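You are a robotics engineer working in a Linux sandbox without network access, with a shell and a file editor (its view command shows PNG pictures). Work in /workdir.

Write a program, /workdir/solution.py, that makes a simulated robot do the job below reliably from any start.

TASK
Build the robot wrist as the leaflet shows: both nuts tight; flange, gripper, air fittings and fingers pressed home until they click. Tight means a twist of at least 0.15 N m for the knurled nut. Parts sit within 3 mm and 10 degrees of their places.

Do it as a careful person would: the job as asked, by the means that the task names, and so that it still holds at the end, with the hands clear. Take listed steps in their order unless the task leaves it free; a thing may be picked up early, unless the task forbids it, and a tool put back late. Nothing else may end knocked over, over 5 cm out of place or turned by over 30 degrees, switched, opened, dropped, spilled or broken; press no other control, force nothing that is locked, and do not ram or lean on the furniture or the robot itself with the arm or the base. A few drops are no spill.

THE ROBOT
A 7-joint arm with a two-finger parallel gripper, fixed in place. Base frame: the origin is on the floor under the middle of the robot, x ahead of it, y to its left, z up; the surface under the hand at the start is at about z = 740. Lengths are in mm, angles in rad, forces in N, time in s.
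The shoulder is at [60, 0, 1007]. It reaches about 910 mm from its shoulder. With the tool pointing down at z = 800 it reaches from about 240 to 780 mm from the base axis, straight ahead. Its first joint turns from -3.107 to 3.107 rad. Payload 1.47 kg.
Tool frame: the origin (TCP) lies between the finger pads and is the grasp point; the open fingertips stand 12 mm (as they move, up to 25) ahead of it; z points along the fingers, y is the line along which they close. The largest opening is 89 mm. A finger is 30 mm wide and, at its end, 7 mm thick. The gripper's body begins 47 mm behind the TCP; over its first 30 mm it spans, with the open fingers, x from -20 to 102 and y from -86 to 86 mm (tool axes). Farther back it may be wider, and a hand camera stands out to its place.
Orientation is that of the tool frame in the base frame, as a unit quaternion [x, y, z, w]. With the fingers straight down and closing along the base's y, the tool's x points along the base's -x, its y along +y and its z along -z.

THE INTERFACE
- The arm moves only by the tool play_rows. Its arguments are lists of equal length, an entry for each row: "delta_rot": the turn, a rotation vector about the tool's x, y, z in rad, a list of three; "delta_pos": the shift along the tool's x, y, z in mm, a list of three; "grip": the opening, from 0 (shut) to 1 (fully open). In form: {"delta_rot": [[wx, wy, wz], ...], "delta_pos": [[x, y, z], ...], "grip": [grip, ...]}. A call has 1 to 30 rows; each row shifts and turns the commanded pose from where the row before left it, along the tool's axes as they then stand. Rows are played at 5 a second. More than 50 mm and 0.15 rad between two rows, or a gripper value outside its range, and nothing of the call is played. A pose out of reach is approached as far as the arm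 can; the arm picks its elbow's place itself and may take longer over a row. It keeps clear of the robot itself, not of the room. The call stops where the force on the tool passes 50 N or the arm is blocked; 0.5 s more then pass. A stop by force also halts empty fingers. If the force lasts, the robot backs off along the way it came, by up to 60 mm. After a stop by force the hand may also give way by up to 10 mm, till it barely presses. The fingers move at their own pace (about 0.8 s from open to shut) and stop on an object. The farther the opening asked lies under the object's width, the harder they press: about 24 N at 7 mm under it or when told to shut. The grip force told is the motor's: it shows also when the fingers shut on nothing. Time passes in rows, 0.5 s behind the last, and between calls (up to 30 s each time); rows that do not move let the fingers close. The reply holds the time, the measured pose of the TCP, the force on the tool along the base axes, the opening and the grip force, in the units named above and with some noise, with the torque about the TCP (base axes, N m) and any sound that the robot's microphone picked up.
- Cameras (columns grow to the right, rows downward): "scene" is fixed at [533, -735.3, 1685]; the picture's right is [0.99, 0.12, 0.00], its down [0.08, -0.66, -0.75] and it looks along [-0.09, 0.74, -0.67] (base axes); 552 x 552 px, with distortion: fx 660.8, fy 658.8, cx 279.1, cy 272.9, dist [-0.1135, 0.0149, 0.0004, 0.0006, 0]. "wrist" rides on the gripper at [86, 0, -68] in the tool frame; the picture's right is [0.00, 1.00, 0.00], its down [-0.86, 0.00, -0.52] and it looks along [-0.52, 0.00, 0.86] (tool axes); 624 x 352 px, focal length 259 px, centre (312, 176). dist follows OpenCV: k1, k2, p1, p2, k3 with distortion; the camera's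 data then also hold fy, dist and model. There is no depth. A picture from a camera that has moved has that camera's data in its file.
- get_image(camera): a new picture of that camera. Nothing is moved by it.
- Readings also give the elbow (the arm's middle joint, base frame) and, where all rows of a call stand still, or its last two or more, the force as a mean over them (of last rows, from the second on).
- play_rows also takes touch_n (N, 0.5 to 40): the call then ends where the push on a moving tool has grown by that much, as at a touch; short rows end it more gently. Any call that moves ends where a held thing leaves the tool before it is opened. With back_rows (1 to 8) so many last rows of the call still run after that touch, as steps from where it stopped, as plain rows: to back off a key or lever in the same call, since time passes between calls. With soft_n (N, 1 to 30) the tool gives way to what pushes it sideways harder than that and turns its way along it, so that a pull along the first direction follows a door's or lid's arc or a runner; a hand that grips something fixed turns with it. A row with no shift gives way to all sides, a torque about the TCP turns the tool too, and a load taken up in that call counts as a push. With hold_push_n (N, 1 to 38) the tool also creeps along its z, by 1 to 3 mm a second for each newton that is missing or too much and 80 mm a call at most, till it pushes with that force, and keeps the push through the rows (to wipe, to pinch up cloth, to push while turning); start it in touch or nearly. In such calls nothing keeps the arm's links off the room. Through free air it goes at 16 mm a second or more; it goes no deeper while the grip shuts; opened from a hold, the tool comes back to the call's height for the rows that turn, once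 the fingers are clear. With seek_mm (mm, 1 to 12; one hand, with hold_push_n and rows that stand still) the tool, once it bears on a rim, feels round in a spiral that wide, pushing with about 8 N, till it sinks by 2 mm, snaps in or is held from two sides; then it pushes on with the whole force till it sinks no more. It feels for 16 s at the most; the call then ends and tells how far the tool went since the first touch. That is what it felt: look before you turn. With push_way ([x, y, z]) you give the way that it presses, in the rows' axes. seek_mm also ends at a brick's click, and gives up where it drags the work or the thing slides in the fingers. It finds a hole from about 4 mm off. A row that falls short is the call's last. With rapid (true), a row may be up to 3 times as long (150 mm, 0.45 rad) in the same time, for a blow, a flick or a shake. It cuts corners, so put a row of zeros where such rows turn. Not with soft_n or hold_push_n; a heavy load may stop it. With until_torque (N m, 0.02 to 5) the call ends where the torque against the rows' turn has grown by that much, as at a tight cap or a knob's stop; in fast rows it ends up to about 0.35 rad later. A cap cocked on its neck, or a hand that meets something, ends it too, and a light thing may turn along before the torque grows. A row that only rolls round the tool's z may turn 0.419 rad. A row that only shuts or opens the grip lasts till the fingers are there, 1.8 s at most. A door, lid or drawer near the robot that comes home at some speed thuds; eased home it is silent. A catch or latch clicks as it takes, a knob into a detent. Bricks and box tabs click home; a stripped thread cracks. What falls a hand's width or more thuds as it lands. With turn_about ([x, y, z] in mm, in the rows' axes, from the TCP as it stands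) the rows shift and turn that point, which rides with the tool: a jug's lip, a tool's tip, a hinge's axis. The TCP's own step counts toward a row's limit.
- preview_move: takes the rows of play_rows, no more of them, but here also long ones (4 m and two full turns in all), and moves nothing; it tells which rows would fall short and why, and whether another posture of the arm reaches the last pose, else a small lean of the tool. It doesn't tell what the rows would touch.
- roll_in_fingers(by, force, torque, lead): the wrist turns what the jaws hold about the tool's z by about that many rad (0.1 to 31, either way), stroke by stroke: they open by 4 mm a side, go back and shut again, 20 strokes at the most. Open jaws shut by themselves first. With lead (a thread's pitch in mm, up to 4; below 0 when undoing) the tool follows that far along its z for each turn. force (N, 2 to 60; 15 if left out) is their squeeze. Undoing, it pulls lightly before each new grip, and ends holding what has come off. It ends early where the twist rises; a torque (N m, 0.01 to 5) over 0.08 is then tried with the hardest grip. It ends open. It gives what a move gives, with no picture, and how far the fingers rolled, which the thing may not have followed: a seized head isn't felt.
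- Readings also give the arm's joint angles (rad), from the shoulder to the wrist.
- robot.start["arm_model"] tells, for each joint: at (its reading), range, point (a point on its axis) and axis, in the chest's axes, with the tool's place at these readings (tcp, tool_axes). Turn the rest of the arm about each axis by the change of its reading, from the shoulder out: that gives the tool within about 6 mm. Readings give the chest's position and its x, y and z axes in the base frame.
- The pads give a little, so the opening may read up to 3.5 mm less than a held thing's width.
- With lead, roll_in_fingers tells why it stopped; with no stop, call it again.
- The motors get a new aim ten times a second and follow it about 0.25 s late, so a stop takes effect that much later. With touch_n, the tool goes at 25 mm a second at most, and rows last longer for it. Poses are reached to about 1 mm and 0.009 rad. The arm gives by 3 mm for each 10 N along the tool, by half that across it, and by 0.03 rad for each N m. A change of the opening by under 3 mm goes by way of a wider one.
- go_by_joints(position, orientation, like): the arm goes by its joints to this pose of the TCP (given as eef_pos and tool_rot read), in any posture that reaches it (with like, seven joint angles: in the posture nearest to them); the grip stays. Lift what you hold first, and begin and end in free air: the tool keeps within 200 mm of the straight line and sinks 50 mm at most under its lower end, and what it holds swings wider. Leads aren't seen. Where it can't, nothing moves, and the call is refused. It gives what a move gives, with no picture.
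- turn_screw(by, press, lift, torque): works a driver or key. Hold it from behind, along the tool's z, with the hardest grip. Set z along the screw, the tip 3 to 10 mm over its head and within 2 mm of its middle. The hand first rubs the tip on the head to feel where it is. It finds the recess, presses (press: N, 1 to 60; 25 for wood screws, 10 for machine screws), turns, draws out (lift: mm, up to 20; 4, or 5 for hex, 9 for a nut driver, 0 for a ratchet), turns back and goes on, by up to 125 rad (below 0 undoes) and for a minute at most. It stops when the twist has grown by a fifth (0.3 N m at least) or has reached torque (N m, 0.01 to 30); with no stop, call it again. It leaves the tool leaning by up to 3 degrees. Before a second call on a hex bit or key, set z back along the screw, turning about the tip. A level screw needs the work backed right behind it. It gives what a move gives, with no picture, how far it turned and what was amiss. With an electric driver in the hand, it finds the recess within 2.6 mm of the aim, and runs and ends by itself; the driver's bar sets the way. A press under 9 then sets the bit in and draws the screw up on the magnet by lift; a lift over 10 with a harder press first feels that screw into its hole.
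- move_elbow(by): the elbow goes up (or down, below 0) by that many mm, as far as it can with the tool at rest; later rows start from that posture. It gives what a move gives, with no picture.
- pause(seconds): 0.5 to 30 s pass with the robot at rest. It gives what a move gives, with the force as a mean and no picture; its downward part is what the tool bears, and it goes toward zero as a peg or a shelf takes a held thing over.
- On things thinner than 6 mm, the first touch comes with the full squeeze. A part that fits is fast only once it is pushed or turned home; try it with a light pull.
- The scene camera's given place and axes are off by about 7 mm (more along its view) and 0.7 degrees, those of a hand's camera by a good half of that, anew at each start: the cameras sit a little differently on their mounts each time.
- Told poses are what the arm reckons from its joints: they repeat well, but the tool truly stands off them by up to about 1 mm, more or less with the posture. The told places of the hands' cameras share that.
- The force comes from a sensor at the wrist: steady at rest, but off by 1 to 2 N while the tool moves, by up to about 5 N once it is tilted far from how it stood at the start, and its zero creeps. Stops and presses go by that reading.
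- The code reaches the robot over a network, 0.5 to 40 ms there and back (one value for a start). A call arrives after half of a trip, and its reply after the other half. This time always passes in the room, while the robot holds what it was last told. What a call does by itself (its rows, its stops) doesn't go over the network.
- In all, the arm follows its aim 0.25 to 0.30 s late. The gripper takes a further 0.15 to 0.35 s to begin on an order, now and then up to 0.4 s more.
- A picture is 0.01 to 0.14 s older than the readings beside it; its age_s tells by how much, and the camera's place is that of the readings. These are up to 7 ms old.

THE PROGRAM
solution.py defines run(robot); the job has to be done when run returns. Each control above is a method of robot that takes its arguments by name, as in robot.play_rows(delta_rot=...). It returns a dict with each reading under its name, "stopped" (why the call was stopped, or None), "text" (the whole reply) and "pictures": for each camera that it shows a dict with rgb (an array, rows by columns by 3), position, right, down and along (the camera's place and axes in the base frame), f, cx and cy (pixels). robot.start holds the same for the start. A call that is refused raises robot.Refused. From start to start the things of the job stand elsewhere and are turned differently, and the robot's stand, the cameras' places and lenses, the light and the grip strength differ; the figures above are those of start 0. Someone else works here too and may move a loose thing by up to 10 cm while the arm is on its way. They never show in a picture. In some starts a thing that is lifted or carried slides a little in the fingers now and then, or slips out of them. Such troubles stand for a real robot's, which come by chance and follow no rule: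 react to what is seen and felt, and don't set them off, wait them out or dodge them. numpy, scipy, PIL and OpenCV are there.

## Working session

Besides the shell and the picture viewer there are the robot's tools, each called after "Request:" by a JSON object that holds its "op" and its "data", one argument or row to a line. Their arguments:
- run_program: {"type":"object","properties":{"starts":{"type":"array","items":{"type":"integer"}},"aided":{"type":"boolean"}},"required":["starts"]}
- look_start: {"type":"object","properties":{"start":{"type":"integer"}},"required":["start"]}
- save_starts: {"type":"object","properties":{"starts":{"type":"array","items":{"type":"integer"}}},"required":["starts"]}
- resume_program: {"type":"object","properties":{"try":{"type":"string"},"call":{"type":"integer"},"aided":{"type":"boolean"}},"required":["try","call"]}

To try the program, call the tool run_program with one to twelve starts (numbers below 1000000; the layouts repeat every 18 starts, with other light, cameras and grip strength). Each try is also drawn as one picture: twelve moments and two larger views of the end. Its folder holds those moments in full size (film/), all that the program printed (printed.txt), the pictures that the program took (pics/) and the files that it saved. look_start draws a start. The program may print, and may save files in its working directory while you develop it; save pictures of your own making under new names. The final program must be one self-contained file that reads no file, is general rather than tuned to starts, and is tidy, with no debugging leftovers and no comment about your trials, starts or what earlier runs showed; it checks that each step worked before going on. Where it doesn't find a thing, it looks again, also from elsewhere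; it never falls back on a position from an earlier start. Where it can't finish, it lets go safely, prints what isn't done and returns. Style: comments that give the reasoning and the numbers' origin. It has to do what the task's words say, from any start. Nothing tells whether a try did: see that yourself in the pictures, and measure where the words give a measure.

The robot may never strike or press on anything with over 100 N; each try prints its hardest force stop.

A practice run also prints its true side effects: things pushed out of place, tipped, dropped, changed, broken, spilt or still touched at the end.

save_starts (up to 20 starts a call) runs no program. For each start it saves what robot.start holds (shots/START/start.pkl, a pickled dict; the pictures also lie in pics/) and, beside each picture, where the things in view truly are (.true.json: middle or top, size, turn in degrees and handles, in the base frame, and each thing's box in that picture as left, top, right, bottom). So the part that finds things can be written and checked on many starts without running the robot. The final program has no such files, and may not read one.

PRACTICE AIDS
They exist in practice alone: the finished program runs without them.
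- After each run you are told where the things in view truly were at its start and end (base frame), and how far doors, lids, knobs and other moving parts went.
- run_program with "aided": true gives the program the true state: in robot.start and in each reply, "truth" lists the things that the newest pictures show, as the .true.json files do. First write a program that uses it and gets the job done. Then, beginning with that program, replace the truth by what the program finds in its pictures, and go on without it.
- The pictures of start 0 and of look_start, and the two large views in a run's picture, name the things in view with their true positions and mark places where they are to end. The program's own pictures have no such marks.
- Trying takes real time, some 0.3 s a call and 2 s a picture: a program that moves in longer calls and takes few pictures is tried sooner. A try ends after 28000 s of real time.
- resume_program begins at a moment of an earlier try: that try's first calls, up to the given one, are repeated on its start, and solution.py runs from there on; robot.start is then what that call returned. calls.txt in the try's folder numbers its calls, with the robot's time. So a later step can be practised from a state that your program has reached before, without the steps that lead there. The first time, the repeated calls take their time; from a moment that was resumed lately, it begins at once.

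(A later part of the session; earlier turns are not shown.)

Request:
{"op": "run_program", "data": {
  "starts": [113,125,114,112,121,122,123],
  "aided": true
}}

```text
start 113: the program crashed; ended at 147 s after 41 calls; force stops 0; side effects: none; picture: runs/038_start113/film.png
truly, at the start (base frame, mm): wrist frame middle [360.0, 236.0, 796.0], turned 0.0 degrees; stepper motor middle [186.0, 302.0, 765.0], turned 149.0 degrees; driver board middle [315.0, 535.0, 765.0], turned -46.0 degrees; long spacer middle [194.0, 400.0, 759.0], turned 146.0 degrees; short spacer middle [220.0, 653.0, 752.0], turned 17.0 degrees; long spacer middle [175.0, 484.0, 759.0], turned 31.0 degrees; short spacer middle [270.0, 339.0, 752.0], turned -74.0 degrees; motor plate middle [657.0, 141.0, 755.0], turned -45.0 degrees; bearing plate middle [714.0, 197.0, 756.0], turned -45.0 degrees; shaft coupling middle [498.0, 412.0, 752.0], turned -142.0 degrees; output shaft middle [409.0, 612.0, 759.0], turned 120.0 degrees; ball bearing middle [361.0, 493.0, 763.0], turned -46.0 degrees; knurled nut middle [771.0, 75.0, 747.0], turned -125.0 degrees; knurled nut middle [510.0, 37.0, 747.0], turned 60.0 degrees; tool flange middle [439.0, 118.0, 749.0], turned -43.0 degrees; gripper body middle [88.0, 423.0, 755.0], turned 126.0 degrees
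truly, at the end (base frame, mm): wrist frame middle [360.0, 236.0, 796.0], turned 0.0 degrees; stepper motor middle [186.0, 302.0, 765.0], turned 149.0 degrees; driver board middle [315.0, 535.0, 765.0], turned -46.0 degrees; long spacer middle [194.0, 400.0, 759.0], turned 146.0 degrees; short spacer middle [220.0, 653.0, 752.0], turned 17.0 degrees; long spacer middle [175.0, 484.0, 759.0], turned 31.0 degrees; short spacer middle [270.0, 339.0, 752.0], turned -74.0 degrees; motor plate middle [657.0, 141.0, 755.0], turned -45.0 degrees; bearing plate middle [714.0, 197.0, 756.0], turned -45.0 degrees; shaft coupling middle [498.0, 412.0, 752.0], turned -142.0 degrees; output shaft middle [409.0, 612.0, 759.0], turned 120.0 degrees; ball bearing middle [361.0, 493.0, 763.0], turned -46.0 degrees; knurled nut middle [771.0, 75.0, 747.0], turned -125.0 degrees; knurled nut middle [510.0, 37.0, 747.0], turned 60.0 degrees; tool flange middle [439.0, 118.0, 749.0], turned -43.0 degrees; gripper body middle [88.0, 423.0, 755.0], turned 126.0 degrees
Traceback (most recent call last):
  File "solution.py", line 2305, in run
    raise RuntimeError('practice build')
RuntimeError: practice build

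start 125: the program crashed; ended at 261 s after 10 calls; force stops 0; side effects: none; picture: runs/038_start125/film.png
truly, at the start (base frame, mm): wrist frame middle [342.0, 233.0, 796.0], turned -66.0 degrees; stepper motor middle [194.0, 318.0, 765.0], turned 120.0 degrees; driver board middle [309.0, 542.0, 765.0], turned -47.0 degrees; long spacer middle [413.0, 557.0, 759.0], turned 0.0 degrees; short spacer middle [163.0, 422.0, 752.0], turned -168.0 degrees; long spacer middle [372.0, 414.0, 759.0], turned 125.0 degrees; short spacer middle [160.0, 361.0, 752.0], turned 31.0 degrees; motor plate middle [638.0, 192.0, 755.0], turned -83.0 degrees; bearing plate middle [717.0, 201.0, 756.0], turned -83.0 degrees; shaft coupling middle [506.0, 164.0, 752.0], turned -155.0 degrees; output shaft middle [85.0, 370.0, 759.0], turned -76.0 degrees; ball bearing middle [354.0, 499.0, 763.0], turned -47.0 degrees; knurled nut middle [496.0, 65.0, 747.0], turned 92.0 degrees; knurled nut middle [606.0, 16.0, 747.0], turned -131.0 degrees; tool flange middle [435.0, 89.0, 749.0], turned -109.0 degrees; gripper finger middle [463.0, 370.0, 761.0], turned 41.0 degrees
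truly, at the end (base frame, mm): wrist frame middle [342.0, 233.0, 796.0], turned -66.0 degrees; stepper motor middle [193.0, 314.0, 766.0], turned 125.0 degrees; driver board middle [309.0, 542.0, 765.0], turned -47.0 degrees; long spacer middle [413.0, 557.0, 759.0], turned 0.0 degrees; short spacer middle [163.0, 422.0, 752.0], turned -168.0 degrees; long spacer middle [372.0, 414.0, 759.0], turned 125.0 degrees; short spacer middle [160.0, 361.0, 752.0], turned 31.0 degrees; motor plate middle [638.0, 192.0, 755.0], turned -83.0 degrees; bearing plate middle [717.0, 201.0, 756.0], turned -83.0 degrees; shaft coupling middle [506.0, 164.0, 752.0], turned -155.0 degrees; output shaft middle [85.0, 370.0, 759.0], turned -76.0 degrees; ball bearing middle [354.0, 499.0, 763.0], turned -47.0 degrees; knurled nut middle [496.0, 65.0, 747.0], turned 92.0 degrees; knurled nut middle [606.0, 16.0, 747.0], turned -131.0 degrees; tool flange middle [435.0, 89.0, 749.0], turned -109.0 degrees; gripper body middle [29.0, 496.0, 755.0], turned -141.0 degrees
Traceback (most recent call last):
  File "solution.py", line 2305, in run
    raise RuntimeError('practice build')
RuntimeError: practice build

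start 114: the program crashed; ended at 378 s after 181 calls; force stops 0; side effects: none; picture: runs/038_start114/film.png
truly, at the start (base frame, mm): wrist frame middle [521.0, 388.0, 796.0], turned -44.0 degrees; stepper motor middle [415.0, 505.0, 765.0], turned 89.0 degrees; driver board middle [288.0, 677.0, 765.0], turned -43.0 degrees; long spacer middle [322.0, 275.0, 759.0], turned -54.0 degrees; short spacer middle [408.0, 626.0, 752.0], turned 40.0 degrees; long spacer middle [341.0, 447.0, 759.0], turned 139.0 degrees; short spacer middle [250.0, 410.0, 752.0], turned -146.0 degrees; motor plate middle [616.0, 212.0, 755.0], turned -32.0 degrees; bearing plate middle [659.0, 280.0, 756.0], turned -32.0 degrees; shaft coupling middle [351.0, 564.0, 752.0], turned 125.0 degrees; output shaft middle [543.0, 521.0, 759.0], turned 144.0 degrees; ball bearing middle [336.0, 637.0, 763.0], turned -43.0 degrees; knurled nut middle [449.0, 289.0, 747.0], turned -33.0 degrees; knurled nut middle [697.0, 152.0, 747.0], turned -71.0 degrees; tool flange middle [384.0, 263.0, 749.0], turned 130.0 degrees; gripper body middle [180.0, 533.0, 755.0], turned -128.0 degrees
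truly, at the end (base frame, mm): wrist frame middle [521.0, 388.0, 796.0], turned -44.0 degrees; stepper motor middle [415.0, 505.0, 765.0], turned 89.0 degrees; driver board middle [288.0, 677.0, 765.0], turned -43.0 degrees; long spacer middle [322.0, 275.0, 759.0], turned -54.0 degrees; short spacer middle [408.0, 626.0, 752.0], turned 40.0 degrees; long spacer middle [341.0, 447.0, 759.0], turned 139.0 degrees; short spacer middle [250.0, 410.0, 752.0], turned -146.0 degrees; motor plate middle [616.0, 212.0, 755.0], turned -32.0 degrees; bearing plate middle [659.0, 280.0, 756.0], turned -32.0 degrees; shaft coupling middle [351.0, 564.0, 752.0], turned 125.0 degrees; output shaft middle [543.0, 521.0, 759.0], turned 144.0 degrees; ball bearing middle [336.0, 637.0, 763.0], turned -43.0 degrees; knurled nut middle [457.0, 232.0, 751.0], turned -57.0 degrees; knurled nut middle [697.0, 152.0, 747.0], turned -71.0 degrees; tool flange middle [384.0, 263.0, 749.0], turned 130.0 degrees; gripper body middle [180.0, 533.0, 755.0], turned -128.0 degrees
Traceback (most recent call last):
  File "solution.py", line 2305, in run
    raise RuntimeError('practice build')
RuntimeError: practice build

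start 112: the program crashed; ended at 113 s after 63 calls; force stops 0; side effects: none; picture: runs/038_start112/film.png
truly, at the start (base frame, mm): wrist frame middle [472.0, 436.0, 796.0], turned -29.0 degrees; stepper motor middle [157.0, 575.0, 765.0], turned 114.0 degrees; driver board middle [315.0, 622.0, 765.0], turned -39.0 degrees; long spacer middle [263.0, 313.0, 759.0], turned 168.0 degrees; short spacer middle [366.0, 278.0, 752.0], turned -83.0 degrees; long spacer middle [418.0, 628.0, 759.0], turned 113.0 degrees; short spacer middle [189.0, 701.0, 752.0], turned 154.0 degrees; motor plate middle [565.0, 224.0, 755.0], turned -50.0 degrees; bearing plate middle [627.0, 274.0, 756.0], turned -50.0 degrees; shaft coupling middle [478.0, 168.0, 752.0], turned -135.0 degrees; output shaft middle [84.0, 753.0, 759.0], turned 151.0 degrees; ball bearing middle [365.0, 586.0, 763.0], turned -39.0 degrees; knurled nut middle [433.0, 287.0, 747.0], turned 165.0 degrees; knurled nut middle [696.0, 63.0, 747.0], turned -82.0 degrees; tool flange middle [550.0, 112.0, 749.0], turned 85.0 degrees; gripper body middle [297.0, 377.0, 755.0], turned -124.0 degrees
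truly, at the end (base frame, mm): wrist frame middle [472.0, 436.0, 796.0], turned -29.0 degrees; stepper motor middle [157.0, 575.0, 765.0], turned 114.0 degrees; driver board middle [315.0, 622.0, 765.0], turned -39.0 degrees; long spacer middle [263.0, 313.0, 759.0], turned 168.0 degrees; short spacer middle [366.0, 278.0, 752.0], turned -83.0 degrees; long spacer middle [418.0, 628.0, 759.0], turned 113.0 degrees; short spacer middle [189.0, 701.0, 752.0], turned 154.0 degrees; motor plate middle [565.0, 224.0, 755.0], turned -50.0 degrees; bearing plate middle [627.0, 274.0, 756.0], turned -50.0 degrees; shaft coupling middle [478.0, 168.0, 752.0], turned -135.0 degrees; output shaft middle [84.0, 753.0, 759.0], turned 151.0 degrees; ball bearing middle [365.0, 586.0, 763.0], turned -39.0 degrees; knurled nut middle [475.0, 342.0, 747.0], turned 153.0 degrees; knurled nut middle [696.0, 63.0, 747.0], turned -82.0 degrees; tool flange middle [550.0, 112.0, 749.0], turned 85.0 degrees; gripper body middle [297.0, 377.0, 755.0], turned -124.0 degrees
Traceback (most recent call last):
  File "solution.py", line 2305, in run
    raise RuntimeError('practice build')
RuntimeError: practice build

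start 121: the program crashed; ended at 228 s after 118 calls; force stops 0; side effects: none; picture: runs/038_start121/film.png
truly, at the start (base frame, mm): wrist frame middle [477.0, 237.0, 796.0], turned -45.0 degrees; stepper motor middle [542.0, -15.0, 765.0], turned 87.0 degrees; driver board middle [363.0, 480.0, 765.0], turned -40.0 degrees; long spacer middle [339.0, 327.0, 759.0], turned -150.0 degrees; short spacer middle [413.0, 165.0, 752.0], turned -115.0 degrees; long spacer middle [275.0, 614.0, 759.0], turned -73.0 degrees; short spacer middle [308.0, 274.0, 752.0], turned 5.0 degrees; motor plate middle [606.0, 82.0, 755.0], turned -31.0 degrees; bearing plate middle [648.0, 150.0, 756.0], turned -31.0 degrees; shaft coupling middle [583.0, 282.0, 752.0], turned 165.0 degrees; output shaft middle [179.0, 317.0, 759.0], turned -157.0 degrees; ball bearing middle [413.0, 444.0, 763.0], turned -40.0 degrees; knurled nut middle [741.0, 181.0, 747.0], turned 100.0 degrees; knurled nut middle [626.0, -49.0, 747.0], turned 78.0 degrees; tool flange middle [331.0, 220.0, 749.0], turned 136.0 degrees; gripper body middle [78.0, 515.0, 755.0], turned -111.0 degrees
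truly, at the end (base frame, mm): wrist frame middle [477.0, 237.0, 796.0], turned -45.0 degrees; stepper motor middle [542.0, -15.0, 765.0], turned 87.0 degrees; long spacer middle [339.0, 327.0, 759.0], turned -150.0 degrees; short spacer middle [413.0, 165.0, 752.0], turned -115.0 degrees; short spacer middle [308.0, 274.0, 752.0], turned 5.0 degrees; motor plate middle [606.0, 82.0, 755.0], turned -31.0 degrees; output shaft middle [179.0, 317.0, 759.0], turned -157.0 degrees; knurled nut middle [794.0, -37.0, 747.0], turned 109.0 degrees; tool flange middle [331.0, 220.0, 749.0], turned 136.0 degrees; gripper body middle [78.0, 515.0, 755.0], turned -111.0 degrees; air fitting middle [125.0, 443.0, 750.0], turned 78.0 degrees; gripper finger middle [91.0, 395.0, 761.0], turned -150.0 degrees; air fitting middle [395.0, 102.0, 750.0], turned 35.0 degrees; plate rest middle [627.0, 116.0, 746.0], turned -31.0 degrees
Traceback (most recent call last):
  File "solution.py", line 2305, in run
    raise RuntimeError('practice build')
RuntimeError: practice build

start 122: the program crashed; ended at 193 s after 106 calls; force stops 0; side effects: none; picture: runs/038_start122/film.png
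truly, at the start (base frame, mm): wrist frame middle [455.0, -142.0, 796.0], turned -95.0 degrees; stepper motor middle [293.0, 379.0, 765.0], turned 150.0 degrees; driver board middle [516.0, 190.0, 765.0], turned -95.0 degrees; long spacer middle [352.0, 292.0, 759.0], turned -168.0 degrees; short spacer middle [295.0, -115.0, 752.0], turned -32.0 degrees; long spacer middle [266.0, 131.0, 759.0], turned 159.0 degrees; short spacer middle [509.0, 357.0, 752.0], turned 42.0 degrees; motor plate middle [509.0, -329.0, 755.0], turned -81.0 degrees; bearing plate middle [589.0, -317.0, 756.0], turned -81.0 degrees; shaft coupling middle [511.0, 47.0, 752.0], turned 110.0 degrees; output shaft middle [583.0, 186.0, 759.0], turned -122.0 degrees; ball bearing middle [515.0, 127.0, 763.0], turned -95.0 degrees; knurled nut middle [296.0, -359.0, 747.0], turned 148.0 degrees; knurled nut middle [425.0, -328.0, 747.0], turned 85.0 degrees; tool flange middle [607.0, -39.0, 749.0], turned -105.0 degrees; gripper body middle [344.0, 199.0, 755.0], turned 103.0 degrees
truly, at the end (base frame, mm): wrist frame middle [455.0, -142.0, 796.0], turned -95.0 degrees; stepper motor middle [293.0, 379.0, 765.0], turned 150.0 degrees; driver board middle [516.0, 190.0, 765.0], turned -95.0 degrees; long spacer middle [352.0, 292.0, 759.0], turned -168.0 degrees; short spacer middle [295.0, -115.0, 752.0], turned -32.0 degrees; long spacer middle [266.0, 131.0, 759.0], turned 159.0 degrees; short spacer middle [509.0, 357.0, 752.0], turned 42.0 degrees; motor plate middle [509.0, -329.0, 755.0], turned -81.0 degrees; bearing plate middle [589.0, -317.0, 756.0], turned -81.0 degrees; shaft coupling middle [511.0, 47.0, 752.0], turned 110.0 degrees; output shaft middle [583.0, 186.0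, 759.0], turned -122.0 degrees; ball bearing middle [515.0, 127.0, 763.0], turned -95.0 degrees; knurled nut middle [361.0, -403.0, 747.0], turned 118.0 degrees; knurled nut middle [425.0, -328.0, 747.0], turned 85.0 degrees; tool flange middle [607.0, -39.0, 749.0], turned -105.0 degrees; gripper body middle [344.0, 199.0, 755.0], turned 103.0 degrees
Traceback (most recent call last):
  File "solution.py", line 2305, in run
    raise RuntimeError('practice build')
RuntimeError: practice build

start 123: the program crashed; ended at 368 s after 179 calls; force stops 0; side effects: none; picture: runs/038_start123/film.png
truly, at the start (base frame, mm): wrist frame middle [529.0, 304.0, 796.0], turned 101.0 degrees; stepper motor middle [370.0, 597.0, 765.0], turned 92.0 degrees; driver board middle [345.0, 520.0, 765.0], turned -45.0 degrees; long spacer middle [225.0, 318.0, 759.0], turned -141.0 degrees; short spacer middle [399.0, 380.0, 752.0], turned -137.0 degrees; long spacer middle [361.0, 350.0, 759.0], turned 108.0 degrees; short spacer middle [395.0, 160.0, 752.0], turned 79.0 degrees; motor plate middle [570.0, 51.0, 755.0], turned -42.0 degrees; bearing plate middle [624.0, 111.0, 756.0], turned -42.0 degrees; shaft coupling middle [617.0, -53.0, 752.0], turned 31.0 degrees; output shaft middle [238.0, 263.0, 759.0], turned 174.0 degrees; ball bearing middle [391.0, 479.0, 763.0], turned -45.0 degrees; knurled nut middle [477.0, 126.0, 747.0], turned -81.0 degrees; knurled nut middle [433.0, 179.0, 747.0], turned 145.0 degrees; tool flange middle [385.0, 80.0, 749.0], turned 176.0 degrees; gripper body middle [294.0, 382.0, 755.0], turned 144.0 degrees
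truly, at the end (base frame, mm): wrist frame middle [529.0, 304.0, 796.0], turned 101.0 degrees; stepper motor middle [370.0, 597.0, 765.0], turned 92.0 degrees; driver board middle [345.0, 520.0, 765.0], turned -45.0 degrees; long spacer middle [225.0, 318.0, 759.0], turned -141.0 degrees; short spacer middle [399.0, 380.0, 752.0], turned -137.0 degrees; long spacer middle [361.0, 350.0, 759.0], turned 108.0 degrees; short spacer middle [395.0, 160.0, 752.0], turned 79.0 degrees; motor plate middle [570.0, 51.0, 755.0], turned -42.0 degrees; bearing plate middle [624.0, 111.0, 756.0], turned -42.0 degrees; shaft coupling middle [617.0, -53.0, 752.0], turned 31.0 degrees; output shaft middle [238.0, 263.0, 759.0], turned 174.0 degrees; ball bearing middle [391.0, 479.0, 763.0], turned -45.0 degrees; knurled nut middle [477.0, 126.0, 747.0], turned -81.0 degrees; knurled nut middle [184.0, 454.0, 747.0], turned -82.0 degrees; tool flange middle [385.0, 80.0, 749.0], turned 176.0 degrees; gripper body middle [294.0, 382.0, 755.0], turned 144.0 degrees
Traceback (most recent call last):
  File "solution.py", line 2305, in run
    raise RuntimeError('practice build')
RuntimeError: practice build
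```

```bash
cd /workdir; for n in 113 125; do echo == $n; cut -c1-260 runs/038_start$n/log.txt; done; for n in 114 112 121 122 123; do echo == $n; grep -E "TURN|true|collar|UPRIGHT|Trouble|Error" runs/038_start$n/log.txt | sed -E 's/true knurled nut \[.*\] z/z/; s/TURN ([0-9]) stance ([0-9]) free (T|F)[a-z]* <([-0-9]+)\.[0-9]+ ([-0-9]+)\.[0-9]+ [^>]*> wall/\n T\1 s\2 \3 (\4,\5) w/; s/ +/ /g; s/\.00//g' | tr '\n' ' ' | sed 's/ T\([0-9]\) s/\nT\1 s/g' | cut -c1-150; echo; done
```

```text
== 113
   elbow [22.0, -29.7, 1300.9] sag -0.27 [0.714, -0.342, 0.035, 2.574, 0.017, 0.909, -0.016]
roll 8.00 the jaws are shut, and hold nothing <312.20 235.60 904.60 | -167.3 -66.2 -0.0> -0.13 [22.2, -30.9, 1301.1] [0.716, -0.342, 0.035, 2.574, 0.017, 0.909, -0.016] wall 7
emul 38.60 <311.70 236.00 905.30 | 107.9 -143.9 -0.0> [-8.0, 3.1, 1297.0] [0.3, -0.377, 0.442, 2.569, 0.197, 0.929, 2.447]
roll 41.30 the jaws are shut, and hold nothing <311.80 235.90 905.20 | 107.9 -143.9 -0.0> 149.39 [-8.0, 3.1, 1297.0] [0.3, -0.377, 0.44, 2.569, 0.197, 0.929, 2.447] wall 42
emul 73.40 <311.70 236.60 905.00 | 108.5 -143.6 -0.0> [-9.9, 5.0, 1295.9] [0.271, -0.382, 0.469, 2.569, 0.211, 0.929, 2.429]
   elbow [-9.9, 5.0, 1295.9] sag 4.78 [0.271, -0.382, 0.469, 2.569, 0.211, 0.929, 2.429]
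roll 76.10 the jaws are shut, and hold nothing <311.80 236.70 905.00 | -108.4 143.5 -0.2> 149.08 [-9.9, 5.0, 1295.9] [0.271, -0.382, 0.469, 2.569, 0.211, 0.927, 2.429] wall 77
emul 108.20 <312.10 235.60 905.40 | 108.3 -143.6 0.2> [-10.0, 4.9, 1295.9] [0.269, -0.382, 0.469, 2.567, 0.211, 0.93, 2.429]
roll 110.50 the jaws are shut, and hold nothing <312.10 235.60 905.40 | 108.2 -143.7 0.2> 149.07 [-10.0, 4.9, 1295.9] [0.269, -0.382, 0.469, 2.567, 0.211, 0.93, 2.431] wall 110
emul 142.60 <311.90 235.60 904.90 | -107.9 143.8 0.0> [-10.9, 5.0, 1296.0] [0.271, -0.387, 0.468, 2.574, 0.215, 0.923, 2.431]
   elbow [-10.9, 5.0, 1296.0] sag 4.44 [0.271, -0.387, 0.468, 2.574, 0.215, 0.923, 2.431]
   elbow [-10.9, 5.0, 1296.0] sag 4.44 [0.271, -0.387, 0.468, 2.574, 0.215, 0.923, 2.431]
down None [-102.9, 152.0, 1204.9] <311.60 236.00 904.20 | -108.2 143.7 0.2> [-0.536, -0.908, 1.136, 2.51, 0.85, 1.264, 1.909] 144.10 5, 1.264, 1.909]
elbow: [-102.9, 152.0, 1204.9]
out of reach, approached as far as the arm can: row 1
chest position: [0.1, 0.0, 1006.8]
chest axes: [[1.0, 0.0, 0.0], [0.0, 1.0, 0.0], [0.0, 0.0, 1.0]]
   elbow [-102.9, 152.0, 1204.9] sag 95.68 [-0.536, -0.908, 1.136, 2.51, 0.85, 1.264, 1.909]
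   lifted [-10.9, 6.1, 1296.0] <311.60 235.80 904.70 | -108.2 143.7 0.0> 145.70 {}
   elbow [-10.9, 6.1, 1296.0] sag 4.52 [0.26, -0.387, 0.478, 2.573, 0.22, 0.927, 2.424]
up <311.70 235.90 964.90 | -108.2 143.6 0.0>
== 125
   elbow [40.1, -44.1, 1301.0] sag -0.30 [1.155, -0.342, 0.017, 2.573, 0.007, 0.913, -0.003]
roll 68.70 None <194.20 316.80 805.30 | 123.3 -131.1 -0.0> 160.53 [47.1, 31.1, 1303.0] [0.515, -0.126, 0.677, 2.69, 0.15, 0.553, 2.693] wall 84
roll 127.80 None <194.10 315.70 805.40 | 122.8 -131.6 -0.2> 160.96 [40.1, 32.1, 1302.0] [0.408, -0.143, 0.789, 2.693, 0.195, 0.557, 2.665] wall 156
   elbow [40.1, 32.1, 1302.0] sag 1.91 [0.408, -0.143, 0.789, 2.693, 0.195, 0.557, 2.665]
roll 187.10 None <193.40 315.20 805.70 | 97.4 -151.4 0.7> -178.44 [33.2, 35.1, 1301.0] [0.309, -0.162, 0.899, 2.691, 0.225, 0.567, 3.007] wall 227
roll 256.70 None <194.90 315.60 805.90 | 97.3 -150.8 0.7> -178.81 [39.1, 35.0, 1302.1] [0.319, -0.145, 0.876, 2.677, 0.202, 0.581, 3.014] wall 309
   elbow [39.1, 35.0, 1302.1] sag 1.66 [0.319, -0.145, 0.876, 2.677, 0.202, 0.581, 3.014]
   elbow [39.1, 35.0, 1302.1] sag 1.66 [0.319, -0.145, 0.876, 2.677, 0.202, 0.581, 3.014]
down None [-66.0, 78.9, 1265.0] <194.40 315.10 805.50 | 97.3 -150.8 0.7> [-0.199, -0.518, 1.442, 2.632, 0.784, 0.768, 2.588] 258.10 84, 0.768, 2.588]
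elbow: [-66.0, 78.9, 1265.0]
out of reach, approached as far as the arm can: row 1
chest position: [-0.1, 0.0, 1007.0]
chest axes: [[1.0, 0.0, 0.0], [0.0, 1.0, 0.0], [0.0, 0.0, 1.0]]
   elbow [-66.0, 78.9, 1265.0] sag 38.78 [-0.199, -0.518, 1.442, 2.632, 0.784, 0.768, 2.588]
   lifted [22.1, 41.0, 1299.0] <194.60 315.00 805.70 | 97.3 -150.8 0.7> 259.30 {}
   elbow [22.1, 41.0, 1299.0] sag 4.79 [0.138, -0.194, 1.072, 2.676, 0.304, 0.593, 2.939]
up <194.10 315.60 866.10 | 97.3 -150.8 0.7>
== 114
 z 7 yaw -33 tilt 0  collar [0.02 0.02 0.03]  
T0 s2 T (448,288) w 157  z 11 yaw 122 tilt 90  
T1 s1 T (457,233) w 203  z 11 yaw -42 tilt 90  
T2 s1 T (463,239) w 250  z 7 yaw 8 tilt 180  collar [0.24 0.49 0.24]  
T3 s2 T (463,239) w 294  z 7 yaw 150 tilt 0  collar [0.02 0.06 0.03]  
T4 s0 T (439,227) w 335 UPRIGHT; again  z 11 yaw 115 tilt 90  
T5 s1 T (470,205) w 377  z 11 yaw -45 tilt 90  
T6 s1 T (475,218) w 426  z 11 yaw -45 tilt 90  collar [0.24 0.47 0.21]  
T7 s2 T (463,239) w 473  z 11 yaw -57 tilt 90  
T8 s1 T (457,231) w 514 

== 112
 z 7 yaw 165 tilt 0  collar [0.05 0.03 0.03]  
T0 s2 T (433,286) w 147  raise Trouble("the arm stopped on its way: " + (stopped or "it fell short")) <run_path>.Trouble: the arm stopped on its way: 

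== 121
 z 7 yaw 78 tilt 0  collar [0.04 0.03 0.03]  
T0 s2 T (624,-48) w 139  
T1 s1 T (682,-50) w 178  z 7 yaw -124 tilt 180  collar [0.26 0.2 0.22]  
T2 s2 T (711,-91) w 229  z 7 yaw 168 tilt 180  collar [0.19 0.28 0.23]  
T3 s2 T (703,-91) w 267  raise Trouble(why) <run_path>.Trouble: it is not where it was 

== 122
 z 7 yaw 148 tilt 0  collar [0.05 0.03 0.04]  
T0 s2 T (295,-358) w 138  z 11 yaw -147 tilt 90  
T1 s1 T (305,-354) w 175  z 11 yaw 16 tilt 90  
T2 s1 T (326,-385) w 225  raise Trouble(why) <run_path>.Trouble: it is not where it was 

== 123
 z 7 yaw 145 tilt 0  collar [0.04 0.03 0.03]  
T0 s2 T (432,179) w 157  z 7 yaw 69 tilt 180  collar [0.21 0.53 0.22]  
T1 s2 T (409,238) w 197  z 7 yaw 46 tilt 180  collar [0.26 0.34 0.19]  
T2 s2 T (418,261) w 234  z 7 yaw 143 tilt 0  collar [0.02 0.04 0.03]  
T3 s0 T (400,233) w 283 UPRIGHT; again  z 7 yaw 112 tilt 0  collar [0.04 0.03 0.03]  
T4 s0 T (430,272) w 323 UPRIGHT; again  z 11 yaw 142 tilt 90  
T5 s1 T (420,242) w 376  z 11 yaw -67 tilt 90  
T6 s1 T (409,313) w 421  z 11 yaw -16 tilt 90  
T7 s1 T (192,483) w 464  z 7 yaw -82 tilt 180  collar [0.23 0.3 0.27]  
T8 s2 T (184,454) w 506 
```

```bash
cd /workdir && ls src && wc -l src/*.py && cat mkfinal.py mk.sh && grep -n "lift_elbow\|def roll\|def press\|def aloft\|def travel\|def swing\|def roll_of\|def yaw_of" src/*.py
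```

```text
10_base.py
20_parts.py
30_arm.py
40_vision.py
50_survey.py
60_plan.py
70_job.py
   131 src/10_base.py
   215 src/20_parts.py
   185 src/30_arm.py
   286 src/40_vision.py
   376 src/50_survey.py
   209 src/60_plan.py
   762 src/70_job.py
  2164 total
import glob,re,ast,sys
out=[]
for p in sorted(glob.glob('src/*.py')):
    for l in open(p).read().split('\n')[:-1]:
        t=l.strip()
        if t.startswith(('log(','show(','log_stock(','log_examined(')) or t.endswith('# dev'): continue
        out.append(l.replace('except self.robot.Refused as why:','except self.robot.Refused:'))
s='\n'.join(out).rstrip()+'\n'
open(sys.argv[1] if len(sys.argv)>1 else 'solution.py','w').write(s)
tree=ast.parse(s)
names=[n.id for n in ast.walk(tree) if isinstance(n,ast.Name) and isinstance(n.ctx,ast.Load)]+[n.attr for n in ast.walk(tree) if isinstance(n,ast.Attribute) and isinstance(n.ctx,ast.Load)]
for n in ast.walk(tree):
    if isinstance(n,(ast.FunctionDef,ast.ClassDef)) and n.name not in names and not n.name.startswith('__'): print('unused def',n.name)
    if isinstance(n,ast.FunctionDef):
        loads={m.id for m in ast.walk(n) if isinstance(m,ast.Name) and isinstance(m.ctx,ast.Load)}
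        for m in ast.walk(n):
            if isinstance(m,ast.Name) and isinstance(m.ctx,ast.Store) and m.id not in loads and m.id!='_': print('unused var',n.name,m.id)
        for a in n.args.args:
            if a.arg not in loads and a.arg!='self': print('unused arg',n.name,a.arg)
    if isinstance(n,ast.Attribute) and isinstance(n.ctx,ast.Store) and n.attr not in names: print('unused attr',n.attr)
for n in tree.body:
    if isinstance(n,ast.Assign):
        for m in ast.walk(n):
            if isinstance(m,ast.Name) and isinstance(m.ctx,ast.Store) and m.id not in names: print('unused global',m.id)
print(len(out),'lines; longest',max(map(len,out)),'over 110:',sum(len(l)>110 for l in out))
#!/bin/bash
# [EXP=file] [NUTS=1] mk.sh LAST [state file]
cd /workdir; cat src/*.py dev_tail.py $EXP > solution.py
echo "LAST=${1:-99}" >> solution.py
[ -z "$NUTS" ] && echo "SKIP_NUTS=True" >> solution.py
if [ -n "$2" ]; then echo "RESUME='/workdir/$2'" >> solution.py; python3 -c "import pickle;print('call',pickle.load(open('$2','rb'))['n'])"; else echo "RESUME=None" >> solution.py; fi
python3 -m py_compile solution.py
src/10_base.py:56:def yaw_of(T):
src/30_arm.py:27:def roll_of(tool):
src/30_arm.py:155:    def swing(self, tool):
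src/30_arm.py:169:    def lift_elbow(self):
src/70_job.py:55:    def aloft(self, tool, margin=HEADWAY):
src/70_job.py:80:    def travel(self, tool):
src/70_job.py:621:    def press(self, part, firmly=False):
src/70_job.py:668:    def roll(self):
src/70_job.py:676:            arm.lift_elbow()  # it drifts from stroke to stroke
src/70_job.py:723:                    self.arm.lift_elbow()
```

```bash
cd /workdir && cat src/*arm*.py 2>/dev/null | head -420
```

```text
# ----------------------------------------------------------------------------- the arm

OPEN = 89.0
SHOULDER = np.array([60.0, 0.0, 1007.0])
# From robot.start["arm_model"]: shoulder to elbow, elbow to wrist, and the wrist's place
# beside the tool's axis and behind the TCP.
UPPER_ARM, FOREARM, WRIST_ASIDE, WRIST_BEHIND = 297.7, 351.2, 76.0, 247.0
WRIST_SIZE = 60.0  # a ball round the wrist that holds its housing
ROLL_LIMIT, BEND_LIMIT = 2.9, -1.4  # the last joint ends at 3.05, the one before at -1.66


def tip_length(opening):
    """How far the fingertips stand ahead of the TCP: they swing on links 54 mm long."""
    return 25.25 - 54.3 + np.sqrt(54.3 ** 2 - ((opening - 19) / 2) ** 2)


def spare_reach(tool):
    """By how much the arm could still stretch in this pose; below 0 it is out of reach."""
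    x, y, z = apply(inv(tool), SHOULDER)
    return UPPER_ARM + FOREARM - np.hypot(np.hypot(x, y) - WRIST_ASIDE, z + WRIST_BEHIND)


def bearing_of(T):
    return np.arctan2(T[1, 3] - SHOULDER[1], T[0, 3] - SHOULDER[0])


def roll_of(tool):
    """About the last joint's angle: 0 with the camera facing away from the robot."""
    return wrap(bearing_of(tool) - yaw_of(tool))


def course_of(tool):
    """The pose as numbers between which the hand can go without passing its last joint's stop."""
    return np.r_[tool[:3, 3], roll_of(tool), lean_of(tool), tilt_of(tool)]


def on_course(x, y, z, roll, lean, tilt):
    return within_reach(pointing_down(x, y, z, bearing_of(pose(x, y)) - roll, lean, tilt))


def within_reach(tool):
    """The pose, drawn in toward the robot till the elbow keeps a slight bend."""
    b = bearing_of(tool)
    while spare_reach(tool) < 4:
        tool = shifted(tool, -2 * np.cos(b), -2 * np.sin(b))
    return tool


def wrist_of(tool):
    """Where the wrist is with the whole arm in one upright plane, and the tool's lean in it."""
    out = pose(yaw=bearing_of(tool))[:3, 0]
    lean = np.arcsin(tool[:3, 2] @ out)
    aside = np.cos(lean) * out + [0, 0, np.sin(lean)]
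    return tool[:3, 3] - WRIST_BEHIND * tool[:3, 2] - WRIST_ASIDE * aside, lean


def elbow_up(tool):
    """Joint angles near the pose, with the elbow far from the things on the table."""
    b, (wrist, lean) = bearing_of(tool), wrist_of(tool)
    wrist = apply(pose(yaw=-b), wrist - SHOULDER)
    d = min(np.linalg.norm(wrist), UPPER_ARM + FOREARM - 0.1)
    rise = np.arccos((UPPER_ARM ** 2 + d ** 2 - FOREARM ** 2) / (2 * UPPER_ARM * d))
    bend = np.arccos((d ** 2 - UPPER_ARM ** 2 - FOREARM ** 2) / (2 * UPPER_ARM * FOREARM))
    # The elbow's offsets turn the two links by 0.177 and 0.223 rad against their joints.
    q2 = np.arctan2(wrist[0], wrist[2]) - rise - 0.177
    q4 = bend + 0.4
    return [b, q2, 0.0, q4, 0.0, np.pi - lean - q2 - q4, roll_of(tool)]


class Arm:
    """Moves the tool to absolute poses.

    Rows count from the commanded pose, not from the measured one, so that is kept here:
    aiming from the measured pose would add the last move's error to the next.
    """

    def __init__(self, robot):
        self.robot = robot
        self.latched = 0  # catches heard to snap shut, less those heard to pop open
        self.read(robot.start)
        self.aim = self.tool.copy()
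        self.grip = OPEN

    def read(self, reply):
        self.reply = reply
        self.tool = turn(Rotation.from_quat(reply["tool_rot"]).as_rotvec())
        self.tool[:3, 3] = reply["eef_pos"]
        self.opening = reply["opening"]
        self.force = np.array(reply.get("mean force", reply["force"]), float)
        heard = str(reply.get("heard", ""))
        self.latched += heard.count("snap") - heard.count("pop")
        return reply["stopped"]

    def call(self, control, **arguments):
        """A control that moves the tool by itself; rows go on from where it ends."""
        stopped = self.read(getattr(self.robot, control)(**arguments))
        self.aim = self.tool.copy()
        return stopped

    def play(self, poses, **options):
        """Plays one row to each pose and returns why the arm stopped, if it did."""
        for first in range(0, len(poses), 30):
            path = [self.aim] + list(poses[first:first + 30])
            rows = [inv(a) @ b for a, b in zip(path, path[1:])]
            stopped = self.read(self.robot.play_rows(
                delta_rot=[rotvec_of(row).tolist() for row in rows],
                delta_pos=[row[:3, 3].tolist() for row in rows],
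                grip=[self.grip / OPEN] * len(rows), **options))
            self.aim = path[-1].copy()
            if stopped and "row's line" in stopped:
                way = path[-1][:3, 3] - path[0][:3, 3]
                way /= np.linalg.norm(way) + 1e-9
                self.aim[:3, 3] += way * (way @ (self.tool[:3, 3] - self.aim[:3, 3]))
            elif stopped or "hold_push_n" in options or "soft_n" in options:
                self.aim = self.tool.copy()
            if stopped:
                return stopped
        return None

    def line(self, start, end, step):
        shift, spin = end[:3, 3] - start[:3, 3], rotvec_of(inv(start) @ end)
        count = int(max(np.linalg.norm(shift) / step, np.linalg.norm(spin) / 0.12)) + 1
        return [shifted(start @ turn(spin * k / count), *(shift * k / count))
                for k in range(1, count + 1)]

    def move(self, *corners, step=30, halts=1):
        """Straight through free air by way of the corners, with so many still rows at each."""
        path, start = [], self.aim
        for corner in corners:
            path += self.line(start, corner, step) + [corner] * halts
            start = corner
        stopped = self.play(path)
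        if not stopped and self.missed(start) > 1.5:
            self.aim = self.tool.copy()
            stopped = self.play(self.line(self.aim, start, step) + [start])
        if stopped or self.missed(start) > 3.5:
            self.aim = self.tool.copy()
            raise Trouble("the arm stopped on its way: " + (stopped or "it fell short"))

    def missed(self, tool):
        return np.linalg.norm(self.tool[:3, 3] - tool[:3, 3])

    def feel(self, force, *legs):
        """Along the legs till the push has grown by that force. True if it has.

        A leg is a pose and the length of a row on the way to it. The arm stops a good
        row late, so short rows make a soft touch.
        """
        path, start = [], self.aim
        for end, step in legs:
            path += self.line(start, end, step)
            start = end
        return bool(self.play(path + [start], touch_n=force))

    def swing(self, tool):
        """A long move high over the table, ending with the elbow up."""
        try:
            stopped = self.call("go_by_joints", position=tool[:3, 3].tolist(),
                                orientation=Rotation.from_matrix(tool[:3, :3]).as_quat().tolist(),
                                like=[float(q) for q in elbow_up(tool)])
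        except self.robot.Refused as why:
            log("REFUSED", tool, why)
            way = np.linspace(course_of(self.aim), course_of(tool), 5)[1:-1]
            return self.move(*(on_course(*point) for point in way), tool, halts=0)
        if stopped:
            raise Trouble("the arm stopped on its way: " + stopped)
        self.aim = tool.copy()

    def lift_elbow(self):
        """Brings the elbow back up if it has swung aside, where the forearm can meet the robot's body."""
        top = SHOULDER[2] + UPPER_ARM * np.cos(elbow_up(self.tool)[1] + 0.177)
        sag = top - self.reply["elbow"][2]
        log("   elbow", self.reply["elbow"], "sag", sag, self.reply["joint angles"])
        if sag > 25:
            try:
                self.call("move_elbow", by=float(sag))
                log("   lifted", self.reply["elbow"], self.tool, self.reply["t"], extra(self.reply))
            except self.robot.Refused as why:
                print(f"The elbow stays low: {why}")

    def fingers(self, opening):
        self.grip = float(np.clip(opening, 0, OPEN))
        self.play([self.aim])
```

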